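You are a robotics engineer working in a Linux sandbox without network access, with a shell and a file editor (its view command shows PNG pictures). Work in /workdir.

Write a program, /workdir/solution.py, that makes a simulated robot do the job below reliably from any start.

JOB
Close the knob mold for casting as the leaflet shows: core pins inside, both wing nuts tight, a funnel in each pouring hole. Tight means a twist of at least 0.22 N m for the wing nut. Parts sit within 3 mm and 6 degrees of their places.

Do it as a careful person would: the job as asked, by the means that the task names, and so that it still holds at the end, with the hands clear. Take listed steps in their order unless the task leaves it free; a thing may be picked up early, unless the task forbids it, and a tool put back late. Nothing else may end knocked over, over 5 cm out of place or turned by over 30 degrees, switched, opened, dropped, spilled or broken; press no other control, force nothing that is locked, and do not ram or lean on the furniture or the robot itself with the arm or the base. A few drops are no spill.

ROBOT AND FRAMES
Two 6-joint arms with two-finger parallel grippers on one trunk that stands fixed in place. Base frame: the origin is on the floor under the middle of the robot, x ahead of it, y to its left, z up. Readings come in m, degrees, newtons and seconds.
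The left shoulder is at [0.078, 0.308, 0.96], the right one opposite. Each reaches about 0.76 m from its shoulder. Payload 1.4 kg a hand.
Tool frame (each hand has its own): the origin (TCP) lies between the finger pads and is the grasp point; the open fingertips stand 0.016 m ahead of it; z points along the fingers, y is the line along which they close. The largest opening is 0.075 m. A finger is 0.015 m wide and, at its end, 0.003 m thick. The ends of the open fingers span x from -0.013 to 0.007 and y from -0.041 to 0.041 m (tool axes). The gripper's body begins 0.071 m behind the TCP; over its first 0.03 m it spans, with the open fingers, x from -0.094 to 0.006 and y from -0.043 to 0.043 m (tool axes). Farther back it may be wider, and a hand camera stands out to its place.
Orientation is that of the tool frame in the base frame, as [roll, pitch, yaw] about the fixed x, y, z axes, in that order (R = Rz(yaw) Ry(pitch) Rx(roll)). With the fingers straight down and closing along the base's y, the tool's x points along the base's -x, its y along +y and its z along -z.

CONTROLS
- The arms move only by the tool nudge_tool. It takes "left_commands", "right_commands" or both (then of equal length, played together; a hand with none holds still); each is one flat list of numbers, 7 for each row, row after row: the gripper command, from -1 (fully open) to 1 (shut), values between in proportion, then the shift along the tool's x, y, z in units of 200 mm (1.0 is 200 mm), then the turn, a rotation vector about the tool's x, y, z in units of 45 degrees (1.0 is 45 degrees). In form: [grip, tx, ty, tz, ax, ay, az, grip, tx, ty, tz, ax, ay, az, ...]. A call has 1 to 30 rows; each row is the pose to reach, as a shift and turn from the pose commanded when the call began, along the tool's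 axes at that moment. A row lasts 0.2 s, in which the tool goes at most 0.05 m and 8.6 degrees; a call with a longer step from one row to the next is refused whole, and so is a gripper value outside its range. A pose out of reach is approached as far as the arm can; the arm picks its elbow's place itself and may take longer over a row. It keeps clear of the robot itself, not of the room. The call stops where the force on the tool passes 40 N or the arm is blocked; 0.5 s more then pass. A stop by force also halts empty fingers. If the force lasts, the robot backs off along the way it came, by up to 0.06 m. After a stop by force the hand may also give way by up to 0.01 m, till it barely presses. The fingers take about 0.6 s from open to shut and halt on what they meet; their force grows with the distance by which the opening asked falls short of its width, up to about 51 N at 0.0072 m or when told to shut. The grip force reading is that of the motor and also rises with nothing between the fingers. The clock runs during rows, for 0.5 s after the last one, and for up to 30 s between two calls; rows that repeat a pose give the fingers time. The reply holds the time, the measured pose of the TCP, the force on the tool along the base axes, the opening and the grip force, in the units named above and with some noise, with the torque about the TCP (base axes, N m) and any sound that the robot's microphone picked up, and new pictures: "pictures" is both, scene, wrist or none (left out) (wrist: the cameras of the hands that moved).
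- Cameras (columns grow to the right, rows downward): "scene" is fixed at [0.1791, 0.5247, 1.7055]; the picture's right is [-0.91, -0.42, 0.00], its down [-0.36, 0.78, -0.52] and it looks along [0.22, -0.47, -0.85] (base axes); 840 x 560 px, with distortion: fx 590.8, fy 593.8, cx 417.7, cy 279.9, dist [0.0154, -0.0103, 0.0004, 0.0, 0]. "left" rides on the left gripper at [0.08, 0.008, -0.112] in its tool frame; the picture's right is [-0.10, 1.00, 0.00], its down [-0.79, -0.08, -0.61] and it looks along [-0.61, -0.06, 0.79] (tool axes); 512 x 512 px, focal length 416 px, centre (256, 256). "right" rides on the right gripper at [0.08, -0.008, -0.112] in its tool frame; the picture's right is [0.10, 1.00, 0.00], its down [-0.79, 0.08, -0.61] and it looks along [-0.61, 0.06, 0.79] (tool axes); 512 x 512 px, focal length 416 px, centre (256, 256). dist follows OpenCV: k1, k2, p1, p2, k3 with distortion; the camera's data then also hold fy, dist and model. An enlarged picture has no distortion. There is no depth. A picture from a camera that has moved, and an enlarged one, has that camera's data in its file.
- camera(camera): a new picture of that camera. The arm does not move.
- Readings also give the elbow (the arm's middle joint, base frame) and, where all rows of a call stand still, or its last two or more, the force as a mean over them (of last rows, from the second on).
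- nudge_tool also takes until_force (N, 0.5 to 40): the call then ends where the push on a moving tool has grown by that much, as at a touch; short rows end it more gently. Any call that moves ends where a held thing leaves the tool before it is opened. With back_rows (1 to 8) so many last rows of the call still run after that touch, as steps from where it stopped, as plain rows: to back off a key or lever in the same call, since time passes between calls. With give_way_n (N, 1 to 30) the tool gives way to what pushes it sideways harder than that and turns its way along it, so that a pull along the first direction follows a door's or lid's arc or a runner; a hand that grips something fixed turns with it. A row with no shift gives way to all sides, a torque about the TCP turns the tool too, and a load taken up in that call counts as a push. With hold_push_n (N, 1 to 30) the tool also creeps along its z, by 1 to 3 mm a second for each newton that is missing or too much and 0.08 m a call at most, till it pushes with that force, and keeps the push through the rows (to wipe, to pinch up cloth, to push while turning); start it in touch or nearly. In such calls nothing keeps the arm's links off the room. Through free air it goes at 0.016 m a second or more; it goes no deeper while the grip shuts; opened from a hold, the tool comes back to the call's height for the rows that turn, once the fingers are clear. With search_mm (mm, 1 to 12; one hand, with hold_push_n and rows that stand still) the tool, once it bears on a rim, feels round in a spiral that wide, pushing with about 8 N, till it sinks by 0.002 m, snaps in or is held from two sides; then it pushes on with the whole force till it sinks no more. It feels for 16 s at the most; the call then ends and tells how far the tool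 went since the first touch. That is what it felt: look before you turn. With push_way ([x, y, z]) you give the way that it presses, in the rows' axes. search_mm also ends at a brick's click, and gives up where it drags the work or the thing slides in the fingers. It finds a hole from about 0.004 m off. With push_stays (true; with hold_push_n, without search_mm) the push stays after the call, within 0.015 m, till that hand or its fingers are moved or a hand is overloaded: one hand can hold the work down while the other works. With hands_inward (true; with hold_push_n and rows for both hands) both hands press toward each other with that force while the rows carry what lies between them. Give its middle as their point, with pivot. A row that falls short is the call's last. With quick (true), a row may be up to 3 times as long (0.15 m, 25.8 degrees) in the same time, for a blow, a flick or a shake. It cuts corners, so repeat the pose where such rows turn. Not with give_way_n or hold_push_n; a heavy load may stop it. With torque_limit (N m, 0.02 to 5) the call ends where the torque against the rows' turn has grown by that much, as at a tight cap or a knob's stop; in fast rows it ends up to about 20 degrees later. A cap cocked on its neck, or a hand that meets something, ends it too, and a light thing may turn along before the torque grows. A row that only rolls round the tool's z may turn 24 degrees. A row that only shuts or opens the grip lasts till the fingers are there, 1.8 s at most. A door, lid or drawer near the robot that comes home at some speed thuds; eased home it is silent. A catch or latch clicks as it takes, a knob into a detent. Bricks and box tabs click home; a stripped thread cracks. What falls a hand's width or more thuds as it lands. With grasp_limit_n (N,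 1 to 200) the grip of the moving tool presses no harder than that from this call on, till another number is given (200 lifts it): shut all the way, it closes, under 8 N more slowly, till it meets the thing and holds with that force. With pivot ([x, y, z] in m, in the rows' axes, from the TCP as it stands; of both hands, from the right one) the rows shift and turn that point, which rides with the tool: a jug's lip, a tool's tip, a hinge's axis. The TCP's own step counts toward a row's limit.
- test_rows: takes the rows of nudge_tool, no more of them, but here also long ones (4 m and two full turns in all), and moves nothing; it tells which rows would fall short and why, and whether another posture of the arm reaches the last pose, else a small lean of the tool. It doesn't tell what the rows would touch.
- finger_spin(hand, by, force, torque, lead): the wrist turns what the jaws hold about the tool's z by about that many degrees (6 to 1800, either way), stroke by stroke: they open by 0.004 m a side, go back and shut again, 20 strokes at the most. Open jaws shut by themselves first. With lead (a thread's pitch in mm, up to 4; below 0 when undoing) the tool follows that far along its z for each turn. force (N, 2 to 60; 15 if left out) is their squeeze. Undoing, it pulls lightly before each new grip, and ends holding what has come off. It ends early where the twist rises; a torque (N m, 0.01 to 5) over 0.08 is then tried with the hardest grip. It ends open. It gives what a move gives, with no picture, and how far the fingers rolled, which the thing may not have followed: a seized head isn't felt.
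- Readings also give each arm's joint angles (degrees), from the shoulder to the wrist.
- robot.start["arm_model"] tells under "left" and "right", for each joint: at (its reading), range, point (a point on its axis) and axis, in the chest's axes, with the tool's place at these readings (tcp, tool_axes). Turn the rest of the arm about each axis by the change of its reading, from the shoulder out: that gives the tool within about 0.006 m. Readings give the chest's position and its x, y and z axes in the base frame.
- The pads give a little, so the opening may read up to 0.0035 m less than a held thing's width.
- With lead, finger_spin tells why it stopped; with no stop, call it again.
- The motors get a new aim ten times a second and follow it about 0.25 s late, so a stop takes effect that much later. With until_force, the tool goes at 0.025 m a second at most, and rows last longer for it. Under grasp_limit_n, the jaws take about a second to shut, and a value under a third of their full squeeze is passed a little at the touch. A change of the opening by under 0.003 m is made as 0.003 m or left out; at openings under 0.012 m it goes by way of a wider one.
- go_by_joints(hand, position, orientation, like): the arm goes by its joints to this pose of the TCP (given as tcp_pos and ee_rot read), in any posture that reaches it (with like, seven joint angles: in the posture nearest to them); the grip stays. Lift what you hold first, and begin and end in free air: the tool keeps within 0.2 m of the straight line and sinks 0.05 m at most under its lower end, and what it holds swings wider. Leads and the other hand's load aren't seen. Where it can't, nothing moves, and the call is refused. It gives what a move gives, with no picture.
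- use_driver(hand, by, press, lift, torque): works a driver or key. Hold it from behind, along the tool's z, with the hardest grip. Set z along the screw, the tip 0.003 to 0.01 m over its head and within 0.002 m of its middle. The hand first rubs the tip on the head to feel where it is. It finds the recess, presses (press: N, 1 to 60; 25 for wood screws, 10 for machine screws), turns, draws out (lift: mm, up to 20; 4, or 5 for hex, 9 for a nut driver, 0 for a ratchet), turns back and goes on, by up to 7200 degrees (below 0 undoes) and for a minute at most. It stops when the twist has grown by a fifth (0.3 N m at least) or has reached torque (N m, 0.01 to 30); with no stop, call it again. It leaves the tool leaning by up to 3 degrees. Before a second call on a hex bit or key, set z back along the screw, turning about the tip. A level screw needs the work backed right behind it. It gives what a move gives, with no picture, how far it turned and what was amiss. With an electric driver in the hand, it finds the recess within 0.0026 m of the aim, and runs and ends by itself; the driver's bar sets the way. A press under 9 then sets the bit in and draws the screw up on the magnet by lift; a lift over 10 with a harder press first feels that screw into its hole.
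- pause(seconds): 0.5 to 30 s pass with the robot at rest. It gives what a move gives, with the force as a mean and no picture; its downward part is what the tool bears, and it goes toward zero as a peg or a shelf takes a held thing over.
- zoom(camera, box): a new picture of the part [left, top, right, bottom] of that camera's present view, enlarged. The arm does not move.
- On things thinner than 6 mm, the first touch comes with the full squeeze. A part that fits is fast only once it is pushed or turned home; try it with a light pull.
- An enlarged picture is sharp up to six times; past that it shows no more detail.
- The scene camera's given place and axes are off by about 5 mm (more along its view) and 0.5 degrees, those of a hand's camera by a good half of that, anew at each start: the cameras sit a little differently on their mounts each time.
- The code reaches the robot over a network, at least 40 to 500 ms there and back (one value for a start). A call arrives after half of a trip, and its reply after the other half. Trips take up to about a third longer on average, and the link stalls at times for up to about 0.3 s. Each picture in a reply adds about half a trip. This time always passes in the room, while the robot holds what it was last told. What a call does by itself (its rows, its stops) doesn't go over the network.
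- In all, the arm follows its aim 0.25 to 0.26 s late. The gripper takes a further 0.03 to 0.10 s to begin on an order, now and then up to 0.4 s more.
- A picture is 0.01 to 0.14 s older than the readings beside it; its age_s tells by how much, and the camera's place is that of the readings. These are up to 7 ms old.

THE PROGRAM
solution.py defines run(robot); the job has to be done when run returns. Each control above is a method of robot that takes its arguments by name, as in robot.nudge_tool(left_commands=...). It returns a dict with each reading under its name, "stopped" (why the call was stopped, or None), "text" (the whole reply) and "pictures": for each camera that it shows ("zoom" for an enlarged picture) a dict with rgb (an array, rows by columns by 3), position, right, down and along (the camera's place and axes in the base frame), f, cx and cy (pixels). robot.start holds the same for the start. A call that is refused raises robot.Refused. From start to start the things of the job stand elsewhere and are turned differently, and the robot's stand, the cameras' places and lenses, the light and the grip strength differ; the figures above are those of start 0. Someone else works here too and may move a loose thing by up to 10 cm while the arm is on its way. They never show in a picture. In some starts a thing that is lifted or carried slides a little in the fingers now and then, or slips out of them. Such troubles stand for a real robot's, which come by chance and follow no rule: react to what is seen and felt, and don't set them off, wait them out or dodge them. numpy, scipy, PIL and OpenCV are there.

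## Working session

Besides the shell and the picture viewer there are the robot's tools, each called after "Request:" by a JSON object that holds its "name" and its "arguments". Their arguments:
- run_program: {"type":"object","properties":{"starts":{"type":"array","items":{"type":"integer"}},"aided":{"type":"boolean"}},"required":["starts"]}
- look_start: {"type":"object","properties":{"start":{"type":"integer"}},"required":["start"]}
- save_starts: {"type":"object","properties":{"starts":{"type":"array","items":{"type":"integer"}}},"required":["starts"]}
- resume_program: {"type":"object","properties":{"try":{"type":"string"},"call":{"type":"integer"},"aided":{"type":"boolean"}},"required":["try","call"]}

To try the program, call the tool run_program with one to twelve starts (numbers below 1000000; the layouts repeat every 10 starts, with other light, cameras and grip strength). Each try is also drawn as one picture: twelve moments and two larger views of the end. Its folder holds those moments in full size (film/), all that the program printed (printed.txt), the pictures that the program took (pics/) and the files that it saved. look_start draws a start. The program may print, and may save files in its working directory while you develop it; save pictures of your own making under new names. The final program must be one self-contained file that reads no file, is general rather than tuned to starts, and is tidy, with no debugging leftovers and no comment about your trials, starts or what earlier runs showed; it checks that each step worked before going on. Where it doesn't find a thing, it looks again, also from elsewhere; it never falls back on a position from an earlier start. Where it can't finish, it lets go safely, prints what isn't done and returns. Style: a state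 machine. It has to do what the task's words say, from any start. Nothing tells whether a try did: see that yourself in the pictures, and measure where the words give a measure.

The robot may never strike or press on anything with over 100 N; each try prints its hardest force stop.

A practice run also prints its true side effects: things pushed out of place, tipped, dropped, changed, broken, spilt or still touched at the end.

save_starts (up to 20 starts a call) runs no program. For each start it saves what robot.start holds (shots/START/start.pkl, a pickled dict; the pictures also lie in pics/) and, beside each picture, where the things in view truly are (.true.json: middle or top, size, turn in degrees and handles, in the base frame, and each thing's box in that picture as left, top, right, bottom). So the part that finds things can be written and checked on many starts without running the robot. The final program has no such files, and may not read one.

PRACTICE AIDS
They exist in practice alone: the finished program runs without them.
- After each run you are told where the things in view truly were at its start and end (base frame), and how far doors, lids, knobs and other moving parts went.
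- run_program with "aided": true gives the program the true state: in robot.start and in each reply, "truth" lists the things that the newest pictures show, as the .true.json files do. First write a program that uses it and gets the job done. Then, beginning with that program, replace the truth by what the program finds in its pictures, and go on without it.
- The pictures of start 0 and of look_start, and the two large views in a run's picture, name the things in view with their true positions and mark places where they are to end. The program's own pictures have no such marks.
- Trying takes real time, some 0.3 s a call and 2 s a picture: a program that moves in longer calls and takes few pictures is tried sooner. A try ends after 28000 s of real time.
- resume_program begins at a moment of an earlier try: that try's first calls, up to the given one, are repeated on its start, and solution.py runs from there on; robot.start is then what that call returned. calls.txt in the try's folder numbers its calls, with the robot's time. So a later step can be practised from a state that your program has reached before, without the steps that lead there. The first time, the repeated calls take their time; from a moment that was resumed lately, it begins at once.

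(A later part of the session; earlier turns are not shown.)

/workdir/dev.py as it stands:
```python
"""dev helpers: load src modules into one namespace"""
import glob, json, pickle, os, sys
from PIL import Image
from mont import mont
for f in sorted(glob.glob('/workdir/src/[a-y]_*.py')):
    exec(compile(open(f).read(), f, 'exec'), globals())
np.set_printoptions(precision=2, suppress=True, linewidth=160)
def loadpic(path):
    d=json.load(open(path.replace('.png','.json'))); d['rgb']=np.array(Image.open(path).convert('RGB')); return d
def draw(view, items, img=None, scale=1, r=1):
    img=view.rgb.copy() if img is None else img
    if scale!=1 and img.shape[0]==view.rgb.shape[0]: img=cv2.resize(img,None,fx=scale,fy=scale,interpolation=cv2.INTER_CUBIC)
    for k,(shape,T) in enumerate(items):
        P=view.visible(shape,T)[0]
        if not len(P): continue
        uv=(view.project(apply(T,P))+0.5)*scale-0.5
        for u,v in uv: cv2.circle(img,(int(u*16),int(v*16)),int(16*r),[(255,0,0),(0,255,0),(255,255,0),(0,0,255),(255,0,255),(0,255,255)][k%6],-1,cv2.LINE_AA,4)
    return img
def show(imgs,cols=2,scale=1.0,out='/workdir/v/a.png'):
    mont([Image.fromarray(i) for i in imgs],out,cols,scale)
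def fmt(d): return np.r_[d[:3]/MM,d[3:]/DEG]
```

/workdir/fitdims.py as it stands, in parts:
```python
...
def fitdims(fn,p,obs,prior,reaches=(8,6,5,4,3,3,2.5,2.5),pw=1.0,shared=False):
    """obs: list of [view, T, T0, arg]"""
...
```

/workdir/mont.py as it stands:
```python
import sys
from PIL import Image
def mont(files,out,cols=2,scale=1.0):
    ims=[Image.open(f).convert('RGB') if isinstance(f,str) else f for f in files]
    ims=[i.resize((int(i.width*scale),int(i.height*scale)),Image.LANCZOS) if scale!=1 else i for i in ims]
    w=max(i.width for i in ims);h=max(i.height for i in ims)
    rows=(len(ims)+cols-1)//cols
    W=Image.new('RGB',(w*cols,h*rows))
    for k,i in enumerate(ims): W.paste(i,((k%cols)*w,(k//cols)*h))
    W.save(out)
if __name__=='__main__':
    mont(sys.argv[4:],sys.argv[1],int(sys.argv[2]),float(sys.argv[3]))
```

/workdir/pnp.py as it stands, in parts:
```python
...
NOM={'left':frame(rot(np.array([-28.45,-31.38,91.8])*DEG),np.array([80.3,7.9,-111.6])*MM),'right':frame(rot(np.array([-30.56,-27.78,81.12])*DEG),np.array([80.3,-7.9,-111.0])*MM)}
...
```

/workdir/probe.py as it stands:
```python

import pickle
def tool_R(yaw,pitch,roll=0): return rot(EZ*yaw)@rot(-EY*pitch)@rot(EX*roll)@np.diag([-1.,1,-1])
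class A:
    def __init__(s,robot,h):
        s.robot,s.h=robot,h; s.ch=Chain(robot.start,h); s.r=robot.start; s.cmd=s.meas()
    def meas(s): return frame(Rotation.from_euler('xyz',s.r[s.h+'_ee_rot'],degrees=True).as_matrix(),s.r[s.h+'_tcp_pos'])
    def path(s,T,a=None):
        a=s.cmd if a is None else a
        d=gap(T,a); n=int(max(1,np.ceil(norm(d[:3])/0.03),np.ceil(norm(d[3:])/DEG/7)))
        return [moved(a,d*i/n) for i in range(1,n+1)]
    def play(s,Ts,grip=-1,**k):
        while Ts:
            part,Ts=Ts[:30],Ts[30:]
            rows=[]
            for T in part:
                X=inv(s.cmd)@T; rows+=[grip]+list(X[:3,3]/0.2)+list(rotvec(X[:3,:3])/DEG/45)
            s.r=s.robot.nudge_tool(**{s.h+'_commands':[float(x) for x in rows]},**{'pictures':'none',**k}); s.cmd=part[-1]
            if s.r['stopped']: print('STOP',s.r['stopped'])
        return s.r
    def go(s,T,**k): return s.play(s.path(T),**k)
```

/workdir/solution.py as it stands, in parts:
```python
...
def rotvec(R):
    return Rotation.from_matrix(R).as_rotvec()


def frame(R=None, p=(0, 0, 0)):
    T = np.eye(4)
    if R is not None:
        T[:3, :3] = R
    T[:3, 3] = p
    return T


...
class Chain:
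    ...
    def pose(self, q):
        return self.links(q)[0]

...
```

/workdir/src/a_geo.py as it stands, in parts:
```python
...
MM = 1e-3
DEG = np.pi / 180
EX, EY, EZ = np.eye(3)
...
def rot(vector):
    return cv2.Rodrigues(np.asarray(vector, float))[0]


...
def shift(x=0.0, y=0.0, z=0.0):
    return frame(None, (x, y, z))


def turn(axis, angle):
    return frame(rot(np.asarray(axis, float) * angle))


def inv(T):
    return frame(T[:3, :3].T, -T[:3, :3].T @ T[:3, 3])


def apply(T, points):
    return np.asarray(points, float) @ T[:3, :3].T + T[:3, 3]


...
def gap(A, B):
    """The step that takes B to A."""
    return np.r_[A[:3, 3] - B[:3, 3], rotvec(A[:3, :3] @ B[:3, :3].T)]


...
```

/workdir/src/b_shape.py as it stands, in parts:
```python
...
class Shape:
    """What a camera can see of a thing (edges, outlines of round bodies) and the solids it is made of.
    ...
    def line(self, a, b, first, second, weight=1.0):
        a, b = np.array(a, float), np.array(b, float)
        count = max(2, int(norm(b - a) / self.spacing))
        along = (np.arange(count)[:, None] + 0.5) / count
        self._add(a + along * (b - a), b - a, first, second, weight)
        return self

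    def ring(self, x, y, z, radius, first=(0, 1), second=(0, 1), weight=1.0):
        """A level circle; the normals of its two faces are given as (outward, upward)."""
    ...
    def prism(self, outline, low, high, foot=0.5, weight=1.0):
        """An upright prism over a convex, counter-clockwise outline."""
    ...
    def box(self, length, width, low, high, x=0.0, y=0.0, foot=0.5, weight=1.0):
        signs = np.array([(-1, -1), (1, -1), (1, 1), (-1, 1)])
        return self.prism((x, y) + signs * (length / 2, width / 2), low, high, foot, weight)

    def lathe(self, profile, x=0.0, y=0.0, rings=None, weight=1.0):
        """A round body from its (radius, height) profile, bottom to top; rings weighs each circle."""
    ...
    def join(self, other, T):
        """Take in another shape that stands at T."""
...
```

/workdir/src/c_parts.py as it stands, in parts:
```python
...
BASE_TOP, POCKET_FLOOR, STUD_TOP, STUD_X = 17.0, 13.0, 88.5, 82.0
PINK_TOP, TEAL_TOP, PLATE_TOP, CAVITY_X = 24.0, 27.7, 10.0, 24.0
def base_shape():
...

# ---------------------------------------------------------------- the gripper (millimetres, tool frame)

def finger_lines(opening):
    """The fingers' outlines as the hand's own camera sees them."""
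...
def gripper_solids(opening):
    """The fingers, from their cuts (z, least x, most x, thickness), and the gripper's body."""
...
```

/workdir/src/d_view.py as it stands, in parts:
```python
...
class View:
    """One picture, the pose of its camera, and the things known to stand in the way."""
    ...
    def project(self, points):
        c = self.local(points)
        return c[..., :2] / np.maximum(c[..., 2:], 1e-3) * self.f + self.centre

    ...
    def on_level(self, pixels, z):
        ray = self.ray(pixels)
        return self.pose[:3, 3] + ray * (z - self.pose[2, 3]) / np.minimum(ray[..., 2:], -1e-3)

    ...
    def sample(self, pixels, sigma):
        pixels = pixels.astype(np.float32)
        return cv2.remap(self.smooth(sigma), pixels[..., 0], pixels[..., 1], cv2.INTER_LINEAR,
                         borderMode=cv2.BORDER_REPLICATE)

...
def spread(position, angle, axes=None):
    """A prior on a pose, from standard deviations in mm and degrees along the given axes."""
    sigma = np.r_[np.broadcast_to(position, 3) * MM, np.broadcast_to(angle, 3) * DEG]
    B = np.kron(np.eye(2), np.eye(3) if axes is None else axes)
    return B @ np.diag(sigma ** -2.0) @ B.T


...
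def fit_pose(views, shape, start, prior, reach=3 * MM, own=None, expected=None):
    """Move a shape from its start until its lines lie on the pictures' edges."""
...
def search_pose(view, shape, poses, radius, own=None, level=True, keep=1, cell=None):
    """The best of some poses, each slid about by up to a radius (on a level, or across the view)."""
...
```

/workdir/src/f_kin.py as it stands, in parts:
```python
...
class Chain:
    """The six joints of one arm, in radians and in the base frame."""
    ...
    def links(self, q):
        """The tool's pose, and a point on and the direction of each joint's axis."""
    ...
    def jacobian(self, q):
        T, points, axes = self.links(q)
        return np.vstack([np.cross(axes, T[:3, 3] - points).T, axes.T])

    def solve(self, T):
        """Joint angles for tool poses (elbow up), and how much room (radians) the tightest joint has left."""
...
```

View /workdir/v/a.png

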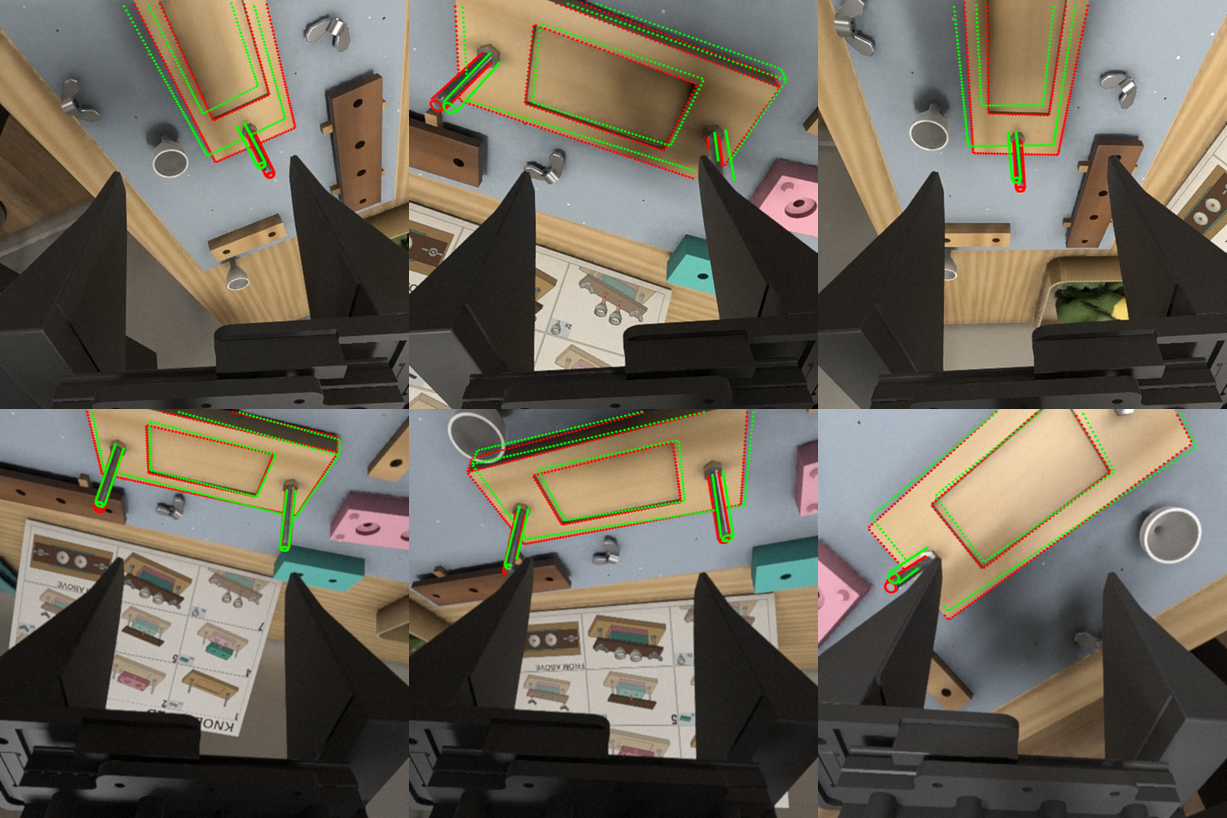

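```bash
cd /workdir; cat > t.py <<'EOF'
from pnp import *
res=pickle.load(open('pnp.pkl','rb'))
def grav(ch,q):
    T,P,A=ch.links(q)
    masses=[(1,1.3,(P[1]+P[2])/2),(2,1.0,(P[2]+P[3])/2),(3,0.45,P[4]),(4,0.4,P[5]),(5,0.6,apply(T,(-0.04,0,-0.09)))]
    return np.array([sum(np.cross(c-P[j],[0,0,-9.81*m])@A[j] for k,m,c in masses if k>=j) for j in range(6)])
def cols(ch,T,cmd,which):
    q=ch.solve(T)[0]; J=ch.jacobian(q); C=[]
    if 'o' in which: C.append(J)
    if 'h' in which: C.append(np.kron(np.eye(2),T[:3,:3]))
    g=grav(ch,q)
    if 'g' in which: C.append(J[:,1:5]*g[1:5]*0.3)
    if 's' in which: C.append(J*(q-np.array([.5,.5,1.4,.9,1.57,0])))
    if 'b' in which: C.append(J*np.sign(ch.solve(cmd)[0]-q))
    if 'k' in which: C.append(J[:,4:]*np.tanh(g[4:]/0.05))
    if 'w' in which: C.append(np.eye(6)[:,:3])
    return np.hstack(C)
for which in ('o','oh','ohg','ohs','ohgb','ohgk','ohgw','ohgs'):
  print('==',which)
  for (s,h),(out,st,X) in res.items():
    ch=Chain(st,h); out=[o for o in out if o[2]>0.75]
    Cs=[cols(ch,o[0],o[4],which) for o in out]; E=[gap(o[1],o[0]) for o in out]
    W=np.r_[[1/0.7e-3]*3,[1/(0.15*DEG)]*3]; n=Cs[0].shape[1]
    pr=np.full(n,1/(2*DEG)); 
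    if 'h' in which: pr[6:9]=1/1.5e-3; pr[9:12]=1/(0.6*DEG)
    A=np.vstack([C*W[:,None] for C in Cs]+[np.diag(pr)]); b=np.r_[np.concatenate([e*W for e in E]),np.zeros(n)]
    x=np.linalg.lstsq(A,b,rcond=None)[0]; R=np.array([fmt(e-C@x) for C,e in zip(Cs,E)])
    if which in ('o','oh','ohg') : print(s,h[0],len(out),np.sqrt((R**2).mean(0)),'|',x[:6]/DEG,fmt(x[6:12]) if n>6 else '',x[12:]/DEG*0.3)
    else: print(s,h[0],np.sqrt((R**2).mean(0)),x[12 if which=='ohs' else 16:]/DEG)
EOF
python3 t.py
```

```text
== o
3 l 22 [0.79 1.6  1.59 0.58 0.41 0.28] | [ 0.67 -1.05  1.7  -2.    0.72 -0.11]  []
3 r 20 [2.38 2.44 1.53 0.66 0.77 0.36] | [ 0.9   2.3  -2.76  2.75  3.63 -3.  ]  []
4 l 22 [0.85 1.33 1.34 0.58 0.36 0.27] | [-0.52  0.54  0.08  0.74 -0.5   0.87]  []
4 r 22 [0.85 1.26 1.56 0.63 0.37 0.32] | [ 0.29 -0.28  1.02 -0.74  0.78  1.89]  []
16 l 22 [1.02 1.62 1.67 0.69 0.51 0.28] | [ 0.84 -0.94  1.26 -1.54  0.53 -3.27]  []
16 r 22 [1.59 1.45 1.77 0.39 0.5  0.17] | [ 0.55  0.68 -0.52  0.15  0.67 -1.47]  []
== oh
3 l 22 [0.85 1.3  1.49 0.21 0.31 0.24] | [ 0.76 -1.13  2.47 -2.97  0.9  -0.03] [-0.71  0.09 -2.91  0.33  0.61 -0.01] []
3 r 20 [1.93 2.42 1.48 0.43 0.48 0.32] | [ 0.81  1.69 -2.03  2.19  3.6  -2.76] [-0.15  0.64  1.77 -0.29  0.91 -0.33] []
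4 l 22 [0.92 1.23 1.36 0.22 0.2  0.18] | [-0.47  0.11  0.48  0.45 -0.29  0.84] [ 0.05  0.17  1.47  0.5   0.54 -0.1 ] []
4 r 22 [0.99 1.31 1.68 0.27 0.24 0.26] | [ 0.27 -0.6   1.61 -1.36  0.85  1.76] [ 0.04  0.42 -0.19 -0.29  0.67  0.11] []
16 l 22 [1.09 1.24 1.7  0.29 0.38 0.24] | [ 0.91 -1.24  2.27 -2.69  0.75 -2.93] [-0.88 -0.01 -2.66  0.26  0.83  0.26] []
16 r 22 [1.31 1.5  1.73 0.32 0.36 0.2 ] | [ 0.4   0.21  0.63 -1.05  0.53 -1.38] [-0.36  1.15 -0.98  0.18  0.64 -0.27] []
== ohg
3 l 22 [0.79 1.35 1.02 0.24 0.32 0.24] | [ 0.73 -1.83  3.   -2.94  0.88 -0.04] [-0.62 -0.01 -1.88  0.34  0.58  0.  ] [ 0.07 -0.12  0.4   0.38]
3 r 20 [1.76 2.39 1.41 0.42 0.48 0.32] | [ 0.8   2.   -1.63  1.86  3.64 -2.71] [-0.18  0.91  2.06 -0.36  0.84 -0.36] [-0.02 -0.11  0.83 -0.09]
4 l 22 [0.74 1.27 1.3  0.21 0.16 0.19] | [-0.47  0.33 -1.78  0.49 -0.27  0.85] [ 0.01  0.14  1.67  0.52  0.49 -0.09] [-0.02  0.4   0.13 -0.02]
4 r 22 [0.92 1.28 1.45 0.29 0.22 0.24] | [ 0.28 -1.42  0.78 -1.15  0.86  1.77] [ 0.05  0.4   1.26 -0.29  0.53  0.11] [0.07 0.12 0.2  0.93]
16 l 22 [0.99 1.25 1.22 0.29 0.36 0.23] | [ 0.88 -2.15  2.65 -2.58  0.73 -2.94] [-0.83 -0.13 -1.6   0.26  0.79  0.28] [ 0.11 -0.09  0.29  0.75]
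16 r 22 [1.31 1.51 1.62 0.32 0.34 0.2 ] | [ 0.4  -0.35  3.3  -1.69  0.54 -1.37] [-0.31  1.17 -0.17  0.18  0.57 -0.27] [ 0.05 -0.48  0.89  0.36]
== ohs
3 l [0.64 1.18 1.22 0.23 0.32 0.23] [ 0.18 -0.1  -0.73 -0.72 -0.06 -0.08]
3 r [1.6  2.38 1.4  0.44 0.48 0.29] [-0.03  0.7   0.87  0.03  0.07 -0.12]
4 l [0.96 1.18 1.26 0.2  0.16 0.16] [-0.16 -0.98 -0.68 -0.54  0.12 -0.11]
4 r [0.91 1.21 1.53 0.29 0.22 0.19] [ 0.19 -0.1  -0.64 -0.8  -0.4  -0.11]
16 l [0.96 1.13 1.35 0.28 0.35 0.2 ] [ 0.2   0.44 -0.15  0.14 -0.19 -0.12]
16 r [1.28 1.44 1.72 0.31 0.34 0.15] [ 0.67  0.08 -0.39 -0.71 -0.23  0.44]
== ohgb
3 l [0.82 1.3  1.03 0.25 0.31 0.19] [-0.08 -0.05 -0.   -0.   -0.08 -0.09]
3 r [1.51 1.69 1.38 0.43 0.48 0.27] [-0.24 -0.03  0.01 -0.04 -0.12 -0.15]
4 l [0.73 0.86 1.18 0.21 0.16 0.12] [-0.13 -0.1   0.   -0.05 -0.09 -0.13]
4 r [0.75 1.15 1.15 0.26 0.23 0.13] [-0.14 -0.22 -0.13 -0.04 -0.16 -0.2 ]
16 l [0.93 1.16 1.26 0.29 0.36 0.19] [-0.11 -0.03 -0.02  0.03 -0.06 -0.07]
16 r [1.12 0.87 1.46 0.29 0.37 0.18] [-0.2  -0.1  -0.1  -0.11 -0.12 -0.02]
== ohgk
3 l [0.8  1.32 1.02 0.25 0.31 0.22] [0.1  1.35]
3 r [1.76 2.4  1.41 0.42 0.48 0.32] [0.05 0.72]
4 l [0.74 1.23 1.3  0.22 0.14 0.16] [0.1  1.66]
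4 r [0.91 1.29 1.45 0.3  0.22 0.23] [0.08 1.07]
16 l [0.98 1.22 1.22 0.29 0.36 0.23] [0.05 0.92]
16 r [1.29 1.51 1.63 0.31 0.34 0.18] [ 0.18 -1.44]
== ohgw
3 l [0.63 1.1  0.81 0.18 0.26 0.23] [-0.39 -0.07  0.21]
3 r [1.58 2.34 1.4  0.42 0.47 0.31] [-0.01  0.31 -0.04]
4 l [0.68 1.27 1.3  0.21 0.16 0.18] [-0.05 -0.04 -0.13]
4 r [0.88 1.17 1.38 0.24 0.19 0.22] [-0.38  0.16 -0.09]
16 l [0.88 1.15 1.19 0.29 0.32 0.23] [-0.24 -0.11  0.08]
16 r [1.28 1.32 1.57 0.31 0.35 0.2 ] [-0.35 -0.03 -0.04]
== ohgs
3 l [0.68 1.2  1.11 0.24 0.3  0.22] [ 0.17 -0.79 -0.58 -0.13 -0.19 -0.09]
3 r [1.56 2.39 1.34 0.43 0.48 0.29] [-0.02  1.73  1.04  0.8  -0.06 -0.13]
4 l [0.75 1.21 1.25 0.21 0.16 0.16] [-0.17 -1.48 -0.41  0.15  0.01 -0.12]
4 r [0.91 1.22 1.5  0.29 0.22 0.19] [ 0.17  0.09 -0.62 -0.55 -0.41 -0.12]
16 l [1.08 1.16 1.2  0.29 0.3  0.2 ] [ 0.19  0.53 -0.04  0.94 -0.2  -0.13]
16 r [1.28 1.41 1.62 0.31 0.34 0.15] [ 0.63  0.53 -0.44 -0.63 -0.31  0.44]
```

```bash
cd /workdir
cat > main.py <<'EOF'
def run(robot):
    arms={h:A(robot,h) for h in ('left','right')}
    arms['right'].go(frame(tool_R(0,0),(0.27,-0.40,1.0)))
    a=arms['left']; out=[]
    a.go(frame(tool_R(-30*DEG,10*DEG),(0.43,0.15,0.88)))
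    q0=a.ch.solve(a.cmd)[0]
    def rec(tag,q): out.append((tag,q.copy(),a.meas(),{k:v for k,v in a.r.items() if k not in('pictures','text')}))
    q=q0.copy()
    for j in range(6):
        for s in [1]*14+[-1]*22+[1]*8:
            q[j]+=s*0.12*DEG
            a.play([a.ch.pose(q)]); rec(j,q)
    for k in range(4):
        a.r=robot.pause(seconds=3); rec(10,q)
    for k in range(4):
        a.play([a.cmd]*3); rec(11,q)
    pickle.dump((out,robot.start),open('log.pkl','wb'))
EOF
cat src/[a-y]_*.py probe.py main.py > solution.py
```

```text
(no output)
```

Request:
{"name": "run_program", "arguments": {"starts": [4], "aided": true}}

```text
start 4: the program ran to its end; ended at 297 s after 274 calls; force stops 0; side effects: none; picture: runs/008_start4/film.png
truly, at the start (base frame, m): pink mold half middle [0.508, 0.24, 0.765], turned 98.0 degrees; teal mold half middle [0.631, 0.214, 0.765], turned -88.0 degrees; clamp plate middle [0.585, -0.155, 0.766], turned -90.0 degrees; core pin middle [0.557, 0.33, 0.766], turned 19.0 degrees; small funnel middle [0.38, -0.288, 0.773], turned -21.0 degrees; core pin middle [0.419, 0.311, 0.766], turned -153.0 degrees; small funnel middle [0.394, -0.028, 0.773], turned -61.0 degrees; wing nut middle [0.344, 0.047, 0.759], turned 87.0 degrees; wing nut middle [0.57, 0.003, 0.759], turned -41.0 degrees; clamp base middle [0.475, 0.035, 0.795], turned -90.0 degrees; mold project board middle [0.485, 0.035, 0.755], turned -90.0 degrees
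truly, at the end (base frame, m): pink mold half middle [0.508, 0.24, 0.765], turned 98.0 degrees; teal mold half middle [0.631, 0.214, 0.765], turned -88.0 degrees; clamp plate middle [0.585, -0.155, 0.766], turned -90.0 degrees; core pin middle [0.557, 0.33, 0.766], turned 19.0 degrees; small funnel middle [0.38, -0.288, 0.773], turned -21.0 degrees; core pin middle [0.419, 0.311, 0.766], turned -153.0 degrees; small funnel middle [0.394, -0.028, 0.773], turned -61.0 degrees; wing nut middle [0.344, 0.047, 0.759], turned 87.0 degrees; wing nut middle [0.57, 0.003, 0.759], turned -41.0 degrees; clamp base middle [0.475, 0.035, 0.795], turned -90.0 degrees; mold project board middle [0.485, 0.035, 0.755], turned -90.0 degrees; mold leaflet middle [0.806, -0.021, 0.873], turned -94.0 degrees
```

```bash
cd /workdir; cat > plot.py <<'EOF'
import cv2, numpy as np
def plot(series,w=560,h=360,title=''):
    im=np.full((h,w,3),255,np.uint8)
    X=np.concatenate([np.asarray(s[0],float) for s in series]);Y=np.concatenate([np.asarray(s[1],float) for s in series])
    x0,x1,y0,y1=X.min(),X.max()+1e-9,Y.min(),Y.max()+1e-9
    f=lambda x,y:(int(45+(x-x0)/(x1-x0)*(w-55)),int(h-22-(y-y0)/(y1-y0)*(h-42)))
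    for t in np.linspace(0,1,5):
        y=y0+t*(y1-y0);x=x0+t*(x1-x0)
        cv2.line(im,f(x0,y),f(x1,y),(225,225,225));cv2.line(im,f(x,y0),f(x,y1),(225,225,225))
        cv2.putText(im,'%.3g'%y,(0,f(x0,y)[1]),0,0.4,(0,0,0));cv2.putText(im,'%.3g'%x,(f(x,y0)[0]-22,h-6),0,0.4,(0,0,0))
    for k,(x,y) in enumerate(series):
        c=[(220,0,0),(0,150,0),(0,0,220),(200,150,0),(180,0,180),(0,160,160)][k%6]
        P=[f(a,b) for a,b in zip(x,y)]
        for a,b in zip(P,P[1:]): cv2.line(im,a,b,c,1,cv2.LINE_AA)
        for a in P: cv2.circle(im,a,2,c,-1)
    cv2.putText(im,title,(60,14),0,0.5,(0,0,0)); return im
EOF
cat > t.py <<'EOF'
from dev import *
from plot import plot
out,st=pickle.load(open('runs/008_start4/log.pkl','rb')); ch=Chain(st,'left')
ims=[]
for j in range(6):
    O=[o for o in out if o[0]==j]
    qc=np.array([o[1] for o in O])/DEG; qm=np.array([ch.solve(o[2])[0] for o in O])/DEG; qr=np.array([o[3]['left_joint angles'] for o in O])[:,Chain.USED]
    n=np.arange(len(O))
    ims.append(plot([(n,qc[:,j]-qc[0,j]),(n,qm[:,j]-qc[0,j]),(n,qr[:,j]-qc[0,j])]+[(n,qr[:,k]-qc[:,k]) for k in (1,2,3) if k!=j],title=f'joint {j}'))
show(ims,3)
for o in out[-9:]: print(o[0],fmt(gap(o[2],ch.pose(o[1]))),o[3]['left_ft_force'],o[3]['left_wrist_torque'])
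EOF
python3 t.py
```

```text
5 [ 0.1  -0.4  -0.5  -0.17  0.1  -0.03] [0.2, 0.3, -0.7] [-0.03, 0.02, -0.03]
10 [ 0.1  -0.4  -0.5  -0.17  0.1  -0.03] [0.2, 0.4, -0.9] [-0.04, 0.0, -0.04]
10 [ 0.1  -0.4  -0.5  -0.17  0.1  -0.03] [0.1, 0.6, -0.3] [0.0, 0.0, -0.03]
10 [ 0.1  -0.4  -0.5  -0.17  0.1  -0.03] [-0.1, 0.1, -0.7] [0.0, 0.08, 0.01]
10 [ 0.1  -0.4  -0.5  -0.17  0.1  -0.03] [0.5, -1.6, 0.3] [-0.02, -0.01, 0.01]
11 [ 0.1  -0.4  -0.5  -0.17  0.1  -0.03] [-0.6, 0.3, 0.6] [-0.01, 0.01, -0.03]
11 [ 0.1  -0.4  -0.5  -0.17  0.1  -0.03] [-0.7, 0.1, -0.3] [-0.01, 0.0, -0.05]
11 [ 0.1  -0.3  -0.5  -0.17  0.1  -0.03] [0.6, 0.4, 0.9] [-0.03, 0.02, 0.0]
11 [ 0.1  -0.3  -0.5  -0.17  0.1  -0.03] [-0.6, 0.1, -0.4] [0.0, 0.01, -0.02]
```

View /workdir/v/a.png

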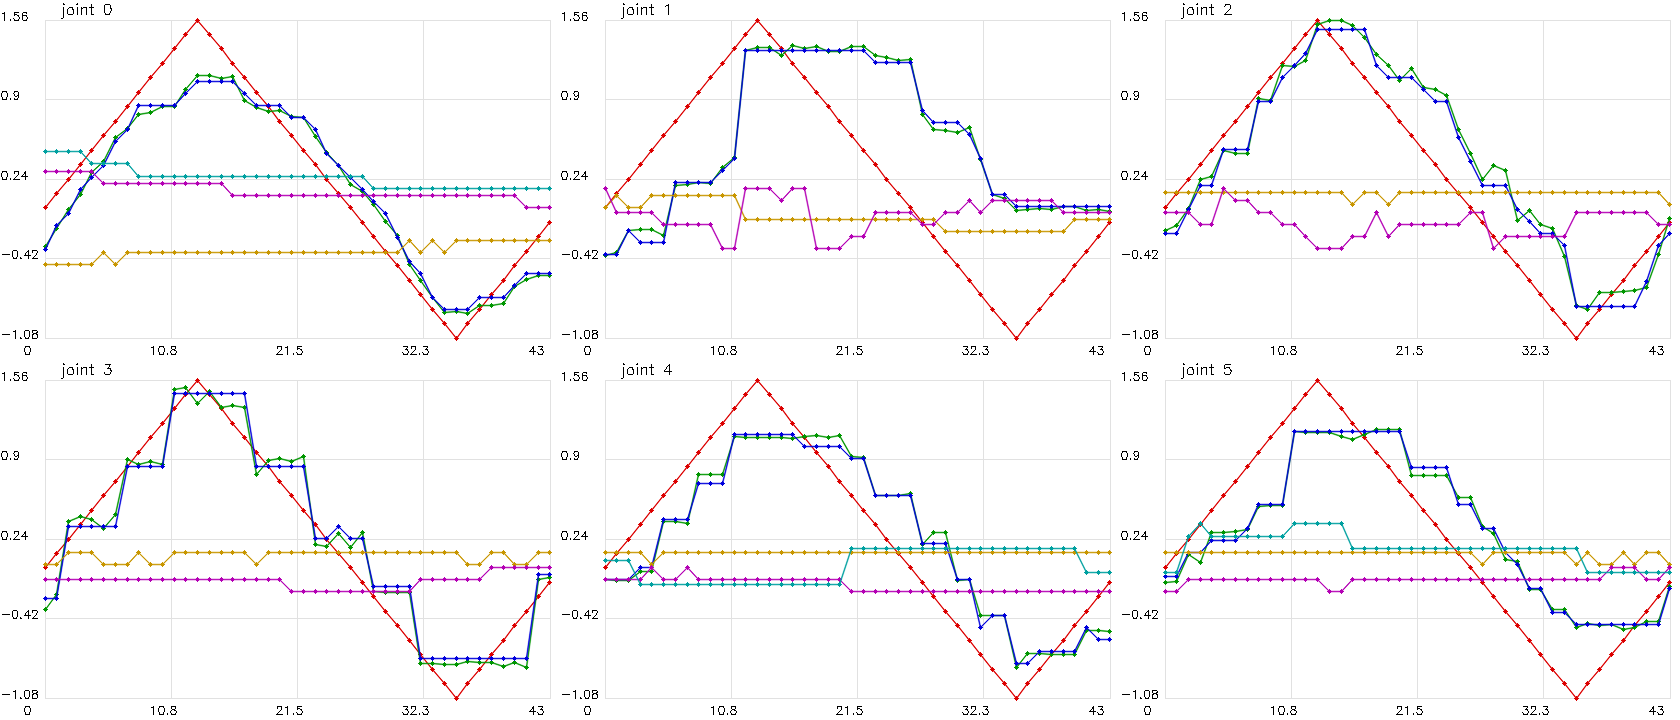

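```bash
cd /workdir
cat > t.py <<'EOF'
from fitdims import *
out7,sc7,tr7=pickle.load(open('runs/005_start7/z.pkl','rb')); out3,sc3,tr3=pickle.load(open('runs/005_start3/z.pkl','rb'))
TB=frame(rot(-EZ*np.pi/2),(0.375,0.085,0.751)); BS=base_shape()
v=View(out7[9][1]); f=fit_pose([v],BS,search_pose(v,BS,[TB],0.02)[0][1],spread((10,10,1),0.3)); corr=TB@inv(f.pose); print(fmt(gap(f.pose,TB)))
C=np.array([0.385,0.085,0])
def pts(i,z,ps,off):
    v=View(out7[i][1]); v.pose=corr@v.pose
    print((v.on_level((np.array(ps,float)-off)/0.7,z)-C)[:,:2].ravel()*1e3)
print('funnel holder'); pts(8-1,0.769,[(1586,415),(1675,417),(1677,704),(1586,703),(1631,466),(1632,650),(1647,466)],(1176,394))
print('pin holder'); pts(0,0.761,[(444,185),(520,188),(484,134),(497,134)],(0,0))
print('mat corner, board corner'); pts(0,0.751,[(42,241),(33,250)],(0,0)); pts(2,0.751,[(1740,114),(1745,109)],(1176,0))
print('rests'); pts(2,0.761,[(1358,132),(1376,132),(1354,265),(1374,265),(1574,141),(1594,141),(1573,274),(1593,274)],(1176,0))
v=View(out7[8][1]); v.pose=corr@v.pose
t=out7[8][0]; print(t)
P=v.on_level(np.array([[0.,0]]),0.76)
# rectified nut
for (t,pic) in (out7[7],out7[8]):
    v=View(pic); v.pose=corr@v.pose; a=t['yaw']*DEG; R=rot(EZ*a)
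    g=np.mgrid[-30:30:0.1,-30:30:0.1]*MM; W=np.stack([g[1],-g[0],0*g[0]],-1)@R.T+[*t['centre'][:2],0.761]
    im=v.sample(v.project(W),0.3).astype(np.uint8)
    for k in range(0,600,50): im[k,::3]=(255,0,0); im[::3,k]=(255,0,0)
    Image.fromarray(im).save('v/n%d.png'%(t is out7[7][0]))
mont(['v/n0.png','v/n1.png'],'v/a.png',2)
EOF
python3 t.py
```

```text
[-1.4  -1.69  4.14 -0.08 -0.45 -0.04]
funnel holder
[ -11.02 -254.41  -10.38 -288.26 -120.31 -288.22 -121.38 -254.26  -30.15 -271.44 -100.65 -271.52  -29.9  -277.51]
pin holder
[-130.72  175.57 -130.64  146.8  -110.67  161.85 -110.46  156.92]
mat corner, board corner
[-157.37  328.46 -160.93  331.54]
[ 156.46 -327.7   159.28 -330.31]
rests
[ 134.73 -130.21  135.11 -139.37   64.3  -129.58   64.72 -139.64  134.52 -240.12  134.95 -250.29   64.23 -239.72   64.65 -249.77]
{'name': 'wing nut', 'centre': [0.271, 0.084, 0.759], 'size': [0.044, 0.017, 0.023], 'yaw': -11.0, 'tilt': 90, 'foot_top_z': [0.751, 0.768]}
```

View /workdir/v/a.png

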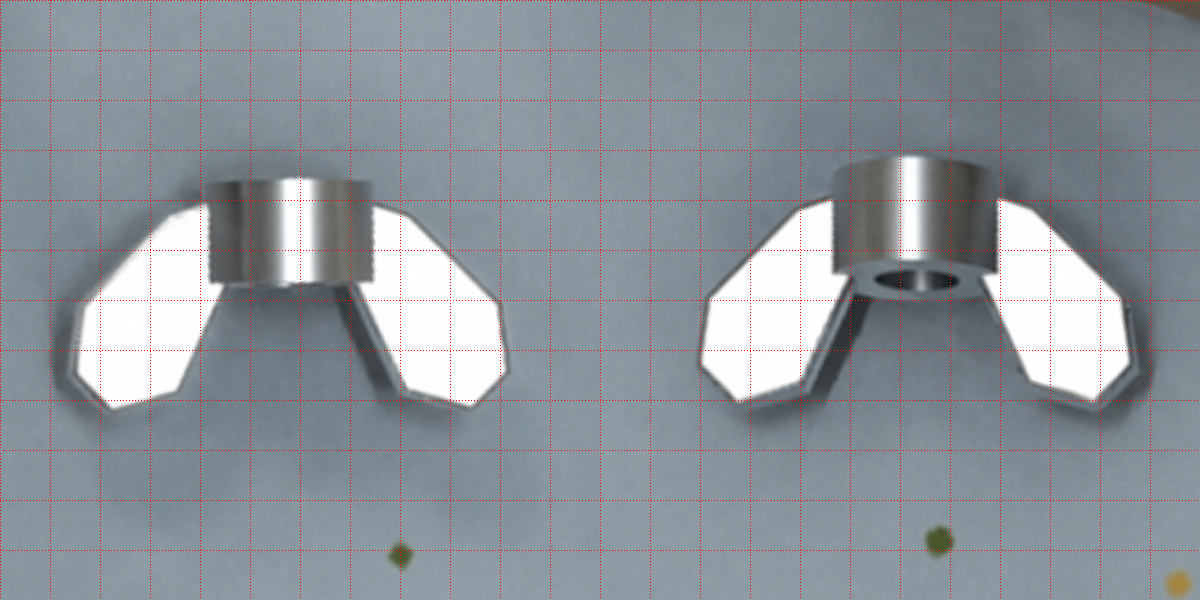

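```bash
cd /workdir; python3 - <<'EOF'
s=open('src/c_parts.py').read()
i=s.index("\n\n# ---------------------------------------------------------------- the gripper")
s=s[:i]+'''

def pink_shape():
    shape = Shape(2).box(110, 56, 0.4, PINK_TOP + 0.3)
    for x in (-1, 1):
        shape.ring(x * CAVITY_X, 0, PINK_TOP + 0.3, 12.1)
        for y in (-1, 1):
            shape.lathe([(4.8, PINK_TOP + 0.3), (2.6, PINK_TOP + 5.7)], 46 * x, 19 * y, weight=0.5)
    return shape


def teal_shape():
    shape = Shape(2).box(110, 56, 0, TEAL_TOP)
    return shape.ring(-CAVITY_X, 0, TEAL_TOP, 5.75).ring(CAVITY_X, 0, TEAL_TOP, 5.75)


def plate_shape():
    shape = Shape(3).box(200, 50, 0, PLATE_TOP)
    for x in (-1, 1):
        shape.ring(x * CAVITY_X, 0, PLATE_TOP, 5.8).ring(x * STUD_X, 0, PLATE_TOP, 4.9)
    return shape


def pin_shape():
    profile = [(3.2, 0), (4, 0.8), (4, 10.4), (6, 10.4), (6, 28.4), (4.55, 30)]
    return Shape(0.8).lathe(profile, rings=(0.7, 0, 0, 1, 0.6, 0.6))


def funnel_shape():
    profile = [(4.2, 0), (4.95, 0.8), (4.95, 17), (7.85, 17), (17, 33), (17, 45)]
    return Shape(1.2).lathe(profile, rings=(0.7, 0, 0, 0.7, 0.1, 1)).ring(0, 0, 45, 15.3)


def nut_shape():
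    shape = Shape(1).lathe([(8.3, 0), (8.3, 10.5)]).ring(0, 0, 10.5, 4.2).ring(0, 0, 0, 4.2, (0, -1), (0, -1))
    outline = [(6.2, 10.5), (7.8, 2.1), (12, 3.3), (21, 12.2), (22, 19.3), (18.2, 23), (11.3, 21.2)]
    wing = Shape(1).prism(outline, -1.8, 1.8, foot=1)
    for angle in (0, np.pi):
        shape.join(wing, turn(EZ, angle) @ turn(EX, np.pi / 2))
    return shape


def board_shape():
    """The work board with its two racks and the plate's rests; the origin is the middle of its mat."""
    shape = Shape(5).box(320, 660, -11, -1, foot=0, weight=0)
    mat = [(-157, -327), (157, -327), (157, 327), (-157, 327)]
    for a, b in zip(mat, mat[1:] + mat[:1]):
        shape.line((*a, 0), (*b, 0), EZ, EZ)
    shape.edges = shape.edges[shape.edges[:, 12] > 0]
    shape.spacing = 3
    shape.box(110, 34, 0, 19, -65, -270).ring(-30, -270, 19, 6).ring(-100, -270, 19, 6)
    shape.box(110, 30, 0, 12, -75, 160).ring(-40, 160, 12, 5).ring(-110, 160, 12, 5)
    return shape.box(70, 10, 0, 10, 100, -135, foot=0).box(70, 10, 0, 10, 100, -245, foot=0)
'''+s[i:]
open('src/c_parts.py','w').write(s)
EOF
cat > t.py <<'EOF'
from fitdims import *
from pnp import NOM,tp
res=pickle.load(open('pnp.pkl','rb'))
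def board(p,_):
    s=Shape(5)
    a,b=p['mx'],p['my']
    mat=[(-a,-b),(a,-b),(a,b),(-a,b)]
    for a,b in zip(mat,mat[1:]+mat[:1]): s.line((*a,0),(*b,0),EZ,EZ)
    s.spacing=3
    s.box(p['fl'],p['fw'],0,p['fh'],p['fx'],p['fy']).ring(p['fx']+p['fd'],p['fy'],p['fh'],p['fr']).ring(p['fx']-p['fd'],p['fy'],p['fh'],p['fr'])
    s.box(p['pl'],p['pw'],0,p['ph'],p['px'],p['py']).ring(p['px']+p['pd'],p['py'],p['ph'],p['pr']).ring(p['px']-p['pd'],p['py'],p['ph'],p['pr'])
    s.join(base_shape(),shift(-0.01)@turn(EZ,np.pi/2)).join(plate_shape(),shift(0.1,-0.19,0.01)@turn(EZ,np.pi/2))
    return s
p=dict(mx=157,my=327,fl=110.2,fw=34,fh=19,fx=-65,fy=-270,fd=35,fr=6,pl=110.2,pw=30,ph=12.2,px=-75,py=160,pd=35,pr=5)
obs=[];G=gripper_solids(0.075)
for s in (3,4,16):
    log,st=pickle.load(open(f'runs/006_start{s}/log.pkl','rb'))
    B=[t for t in st['truth'] if t['name']=='clamp base'][0]; TB=shift(B['centre'][0]+0.01,B['centre'][1],0.751)
    for h in ('left','right'):
        out,_,X=res[s,h]
        for e,o in list(zip([e for e in log if e['h']==h],out))[::2]:
            if o[2]<0.8: continue
            v=View(e['pic'],o[1]@X); v.screens=[('hand',G,o[1],2*MM)]; obs.append([v,TB,TB,0])
p=fitdims(board,p,obs,spread(3,.6),reaches=(8,6,4,3,2.5))
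print({k:round(float(x),1) for k,x in p.items()})
ims=[draw(v,[(board(p,0),T)],r=0.7) for v,T,_,_ in obs[3::16]][:3]
show(ims,3)
for s in (7,17):
    st=pickle.load(open(f'shots/{s}/start.pkl','rb')); print(s,[t for t in json.load(open(f'shots/{s}/pics/000_scene.true.json'))['things'] if 'leaf' in t['name']])
v=View(pickle.load(open('shots/7/start.pkl','rb'))['pictures']['scene']); v6=View(pickle.load(open('shots/6/start.pkl','rb'))['pictures']['scene'])
for z in (0.86,0.88,0.89,0.9): print(z,v.on_level([(165,375),(300,378),(780,390)],z)[:,:2].ravel(),v6.on_level([(577,403),(663,283)],z)[:,:2].ravel())
for s in range(10):
    for c in ('scene','left','right'):
        L=[t for t in json.load(open(f'shots/{s}/pics/000_{c}.true.json'))['things'] if 'leaf' in t['name']]
        if L: print(s,L[0]); break
EOF
python3 t.py
```

```text
{'mx': 155.6, 'my': 324.7, 'fl': 109.7, 'fw': 35.1, 'fh': 17.8, 'fx': -64.8, 'fy': -269.6, 'fd': 35.1, 'fr': 5.0, 'pl': 109.4, 'pw': 28.3, 'ph': 9.5, 'px': -75.1, 'py': 158.2, 'pd': 35.0, 'pr': 4.1}
7 [{'name': 'mold leaflet', 'centre': [0.691, -0.016, 0.873], 'size': [0.42, 0.193, 0.265], 'yaw': -82.0, 'tilt': 0, 'foot_top_z': [0.74, 1.005], 'box': [350, -8, 637, 135]}]
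17 [{'name': 'mold leaflet', 'centre': [0.691, -0.016, 0.873], 'size': [0.42, 0.193, 0.265], 'yaw': -82.0, 'tilt': 0, 'foot_top_z': [0.74, 1.005], 'box': [341, 15, 582, 181]}]
0.86 [ 0.15  0.44  0.15  0.25  0.16 -0.45] [0.16 0.44 0.16 0.09]
0.88 [ 0.15  0.44  0.15  0.24  0.16 -0.44] [0.15 0.49 0.15 0.16]
0.89 [ 0.14  0.43  0.15  0.24  0.16 -0.43] [0.15 0.51 0.14 0.19]
0.9 [ 0.14  0.43  0.15  0.24  0.16 -0.43] [0.14 0.53 0.14 0.23]
7 {'name': 'mold leaflet', 'centre': [0.691, -0.016, 0.873], 'size': [0.42, 0.193, 0.265], 'yaw': -82.0, 'tilt': 0, 'foot_top_z': [0.74, 1.005], 'box': [350, -8, 637, 135]}
8 {'name': 'mold leaflet', 'centre': [0.693, 0.238, 0.873], 'size': [0.42, 0.193, 0.265], 'yaw': -91.0, 'tilt': 0, 'foot_top_z': [0.74, 1.005], 'box': [57, 94, 377, 358]}
```

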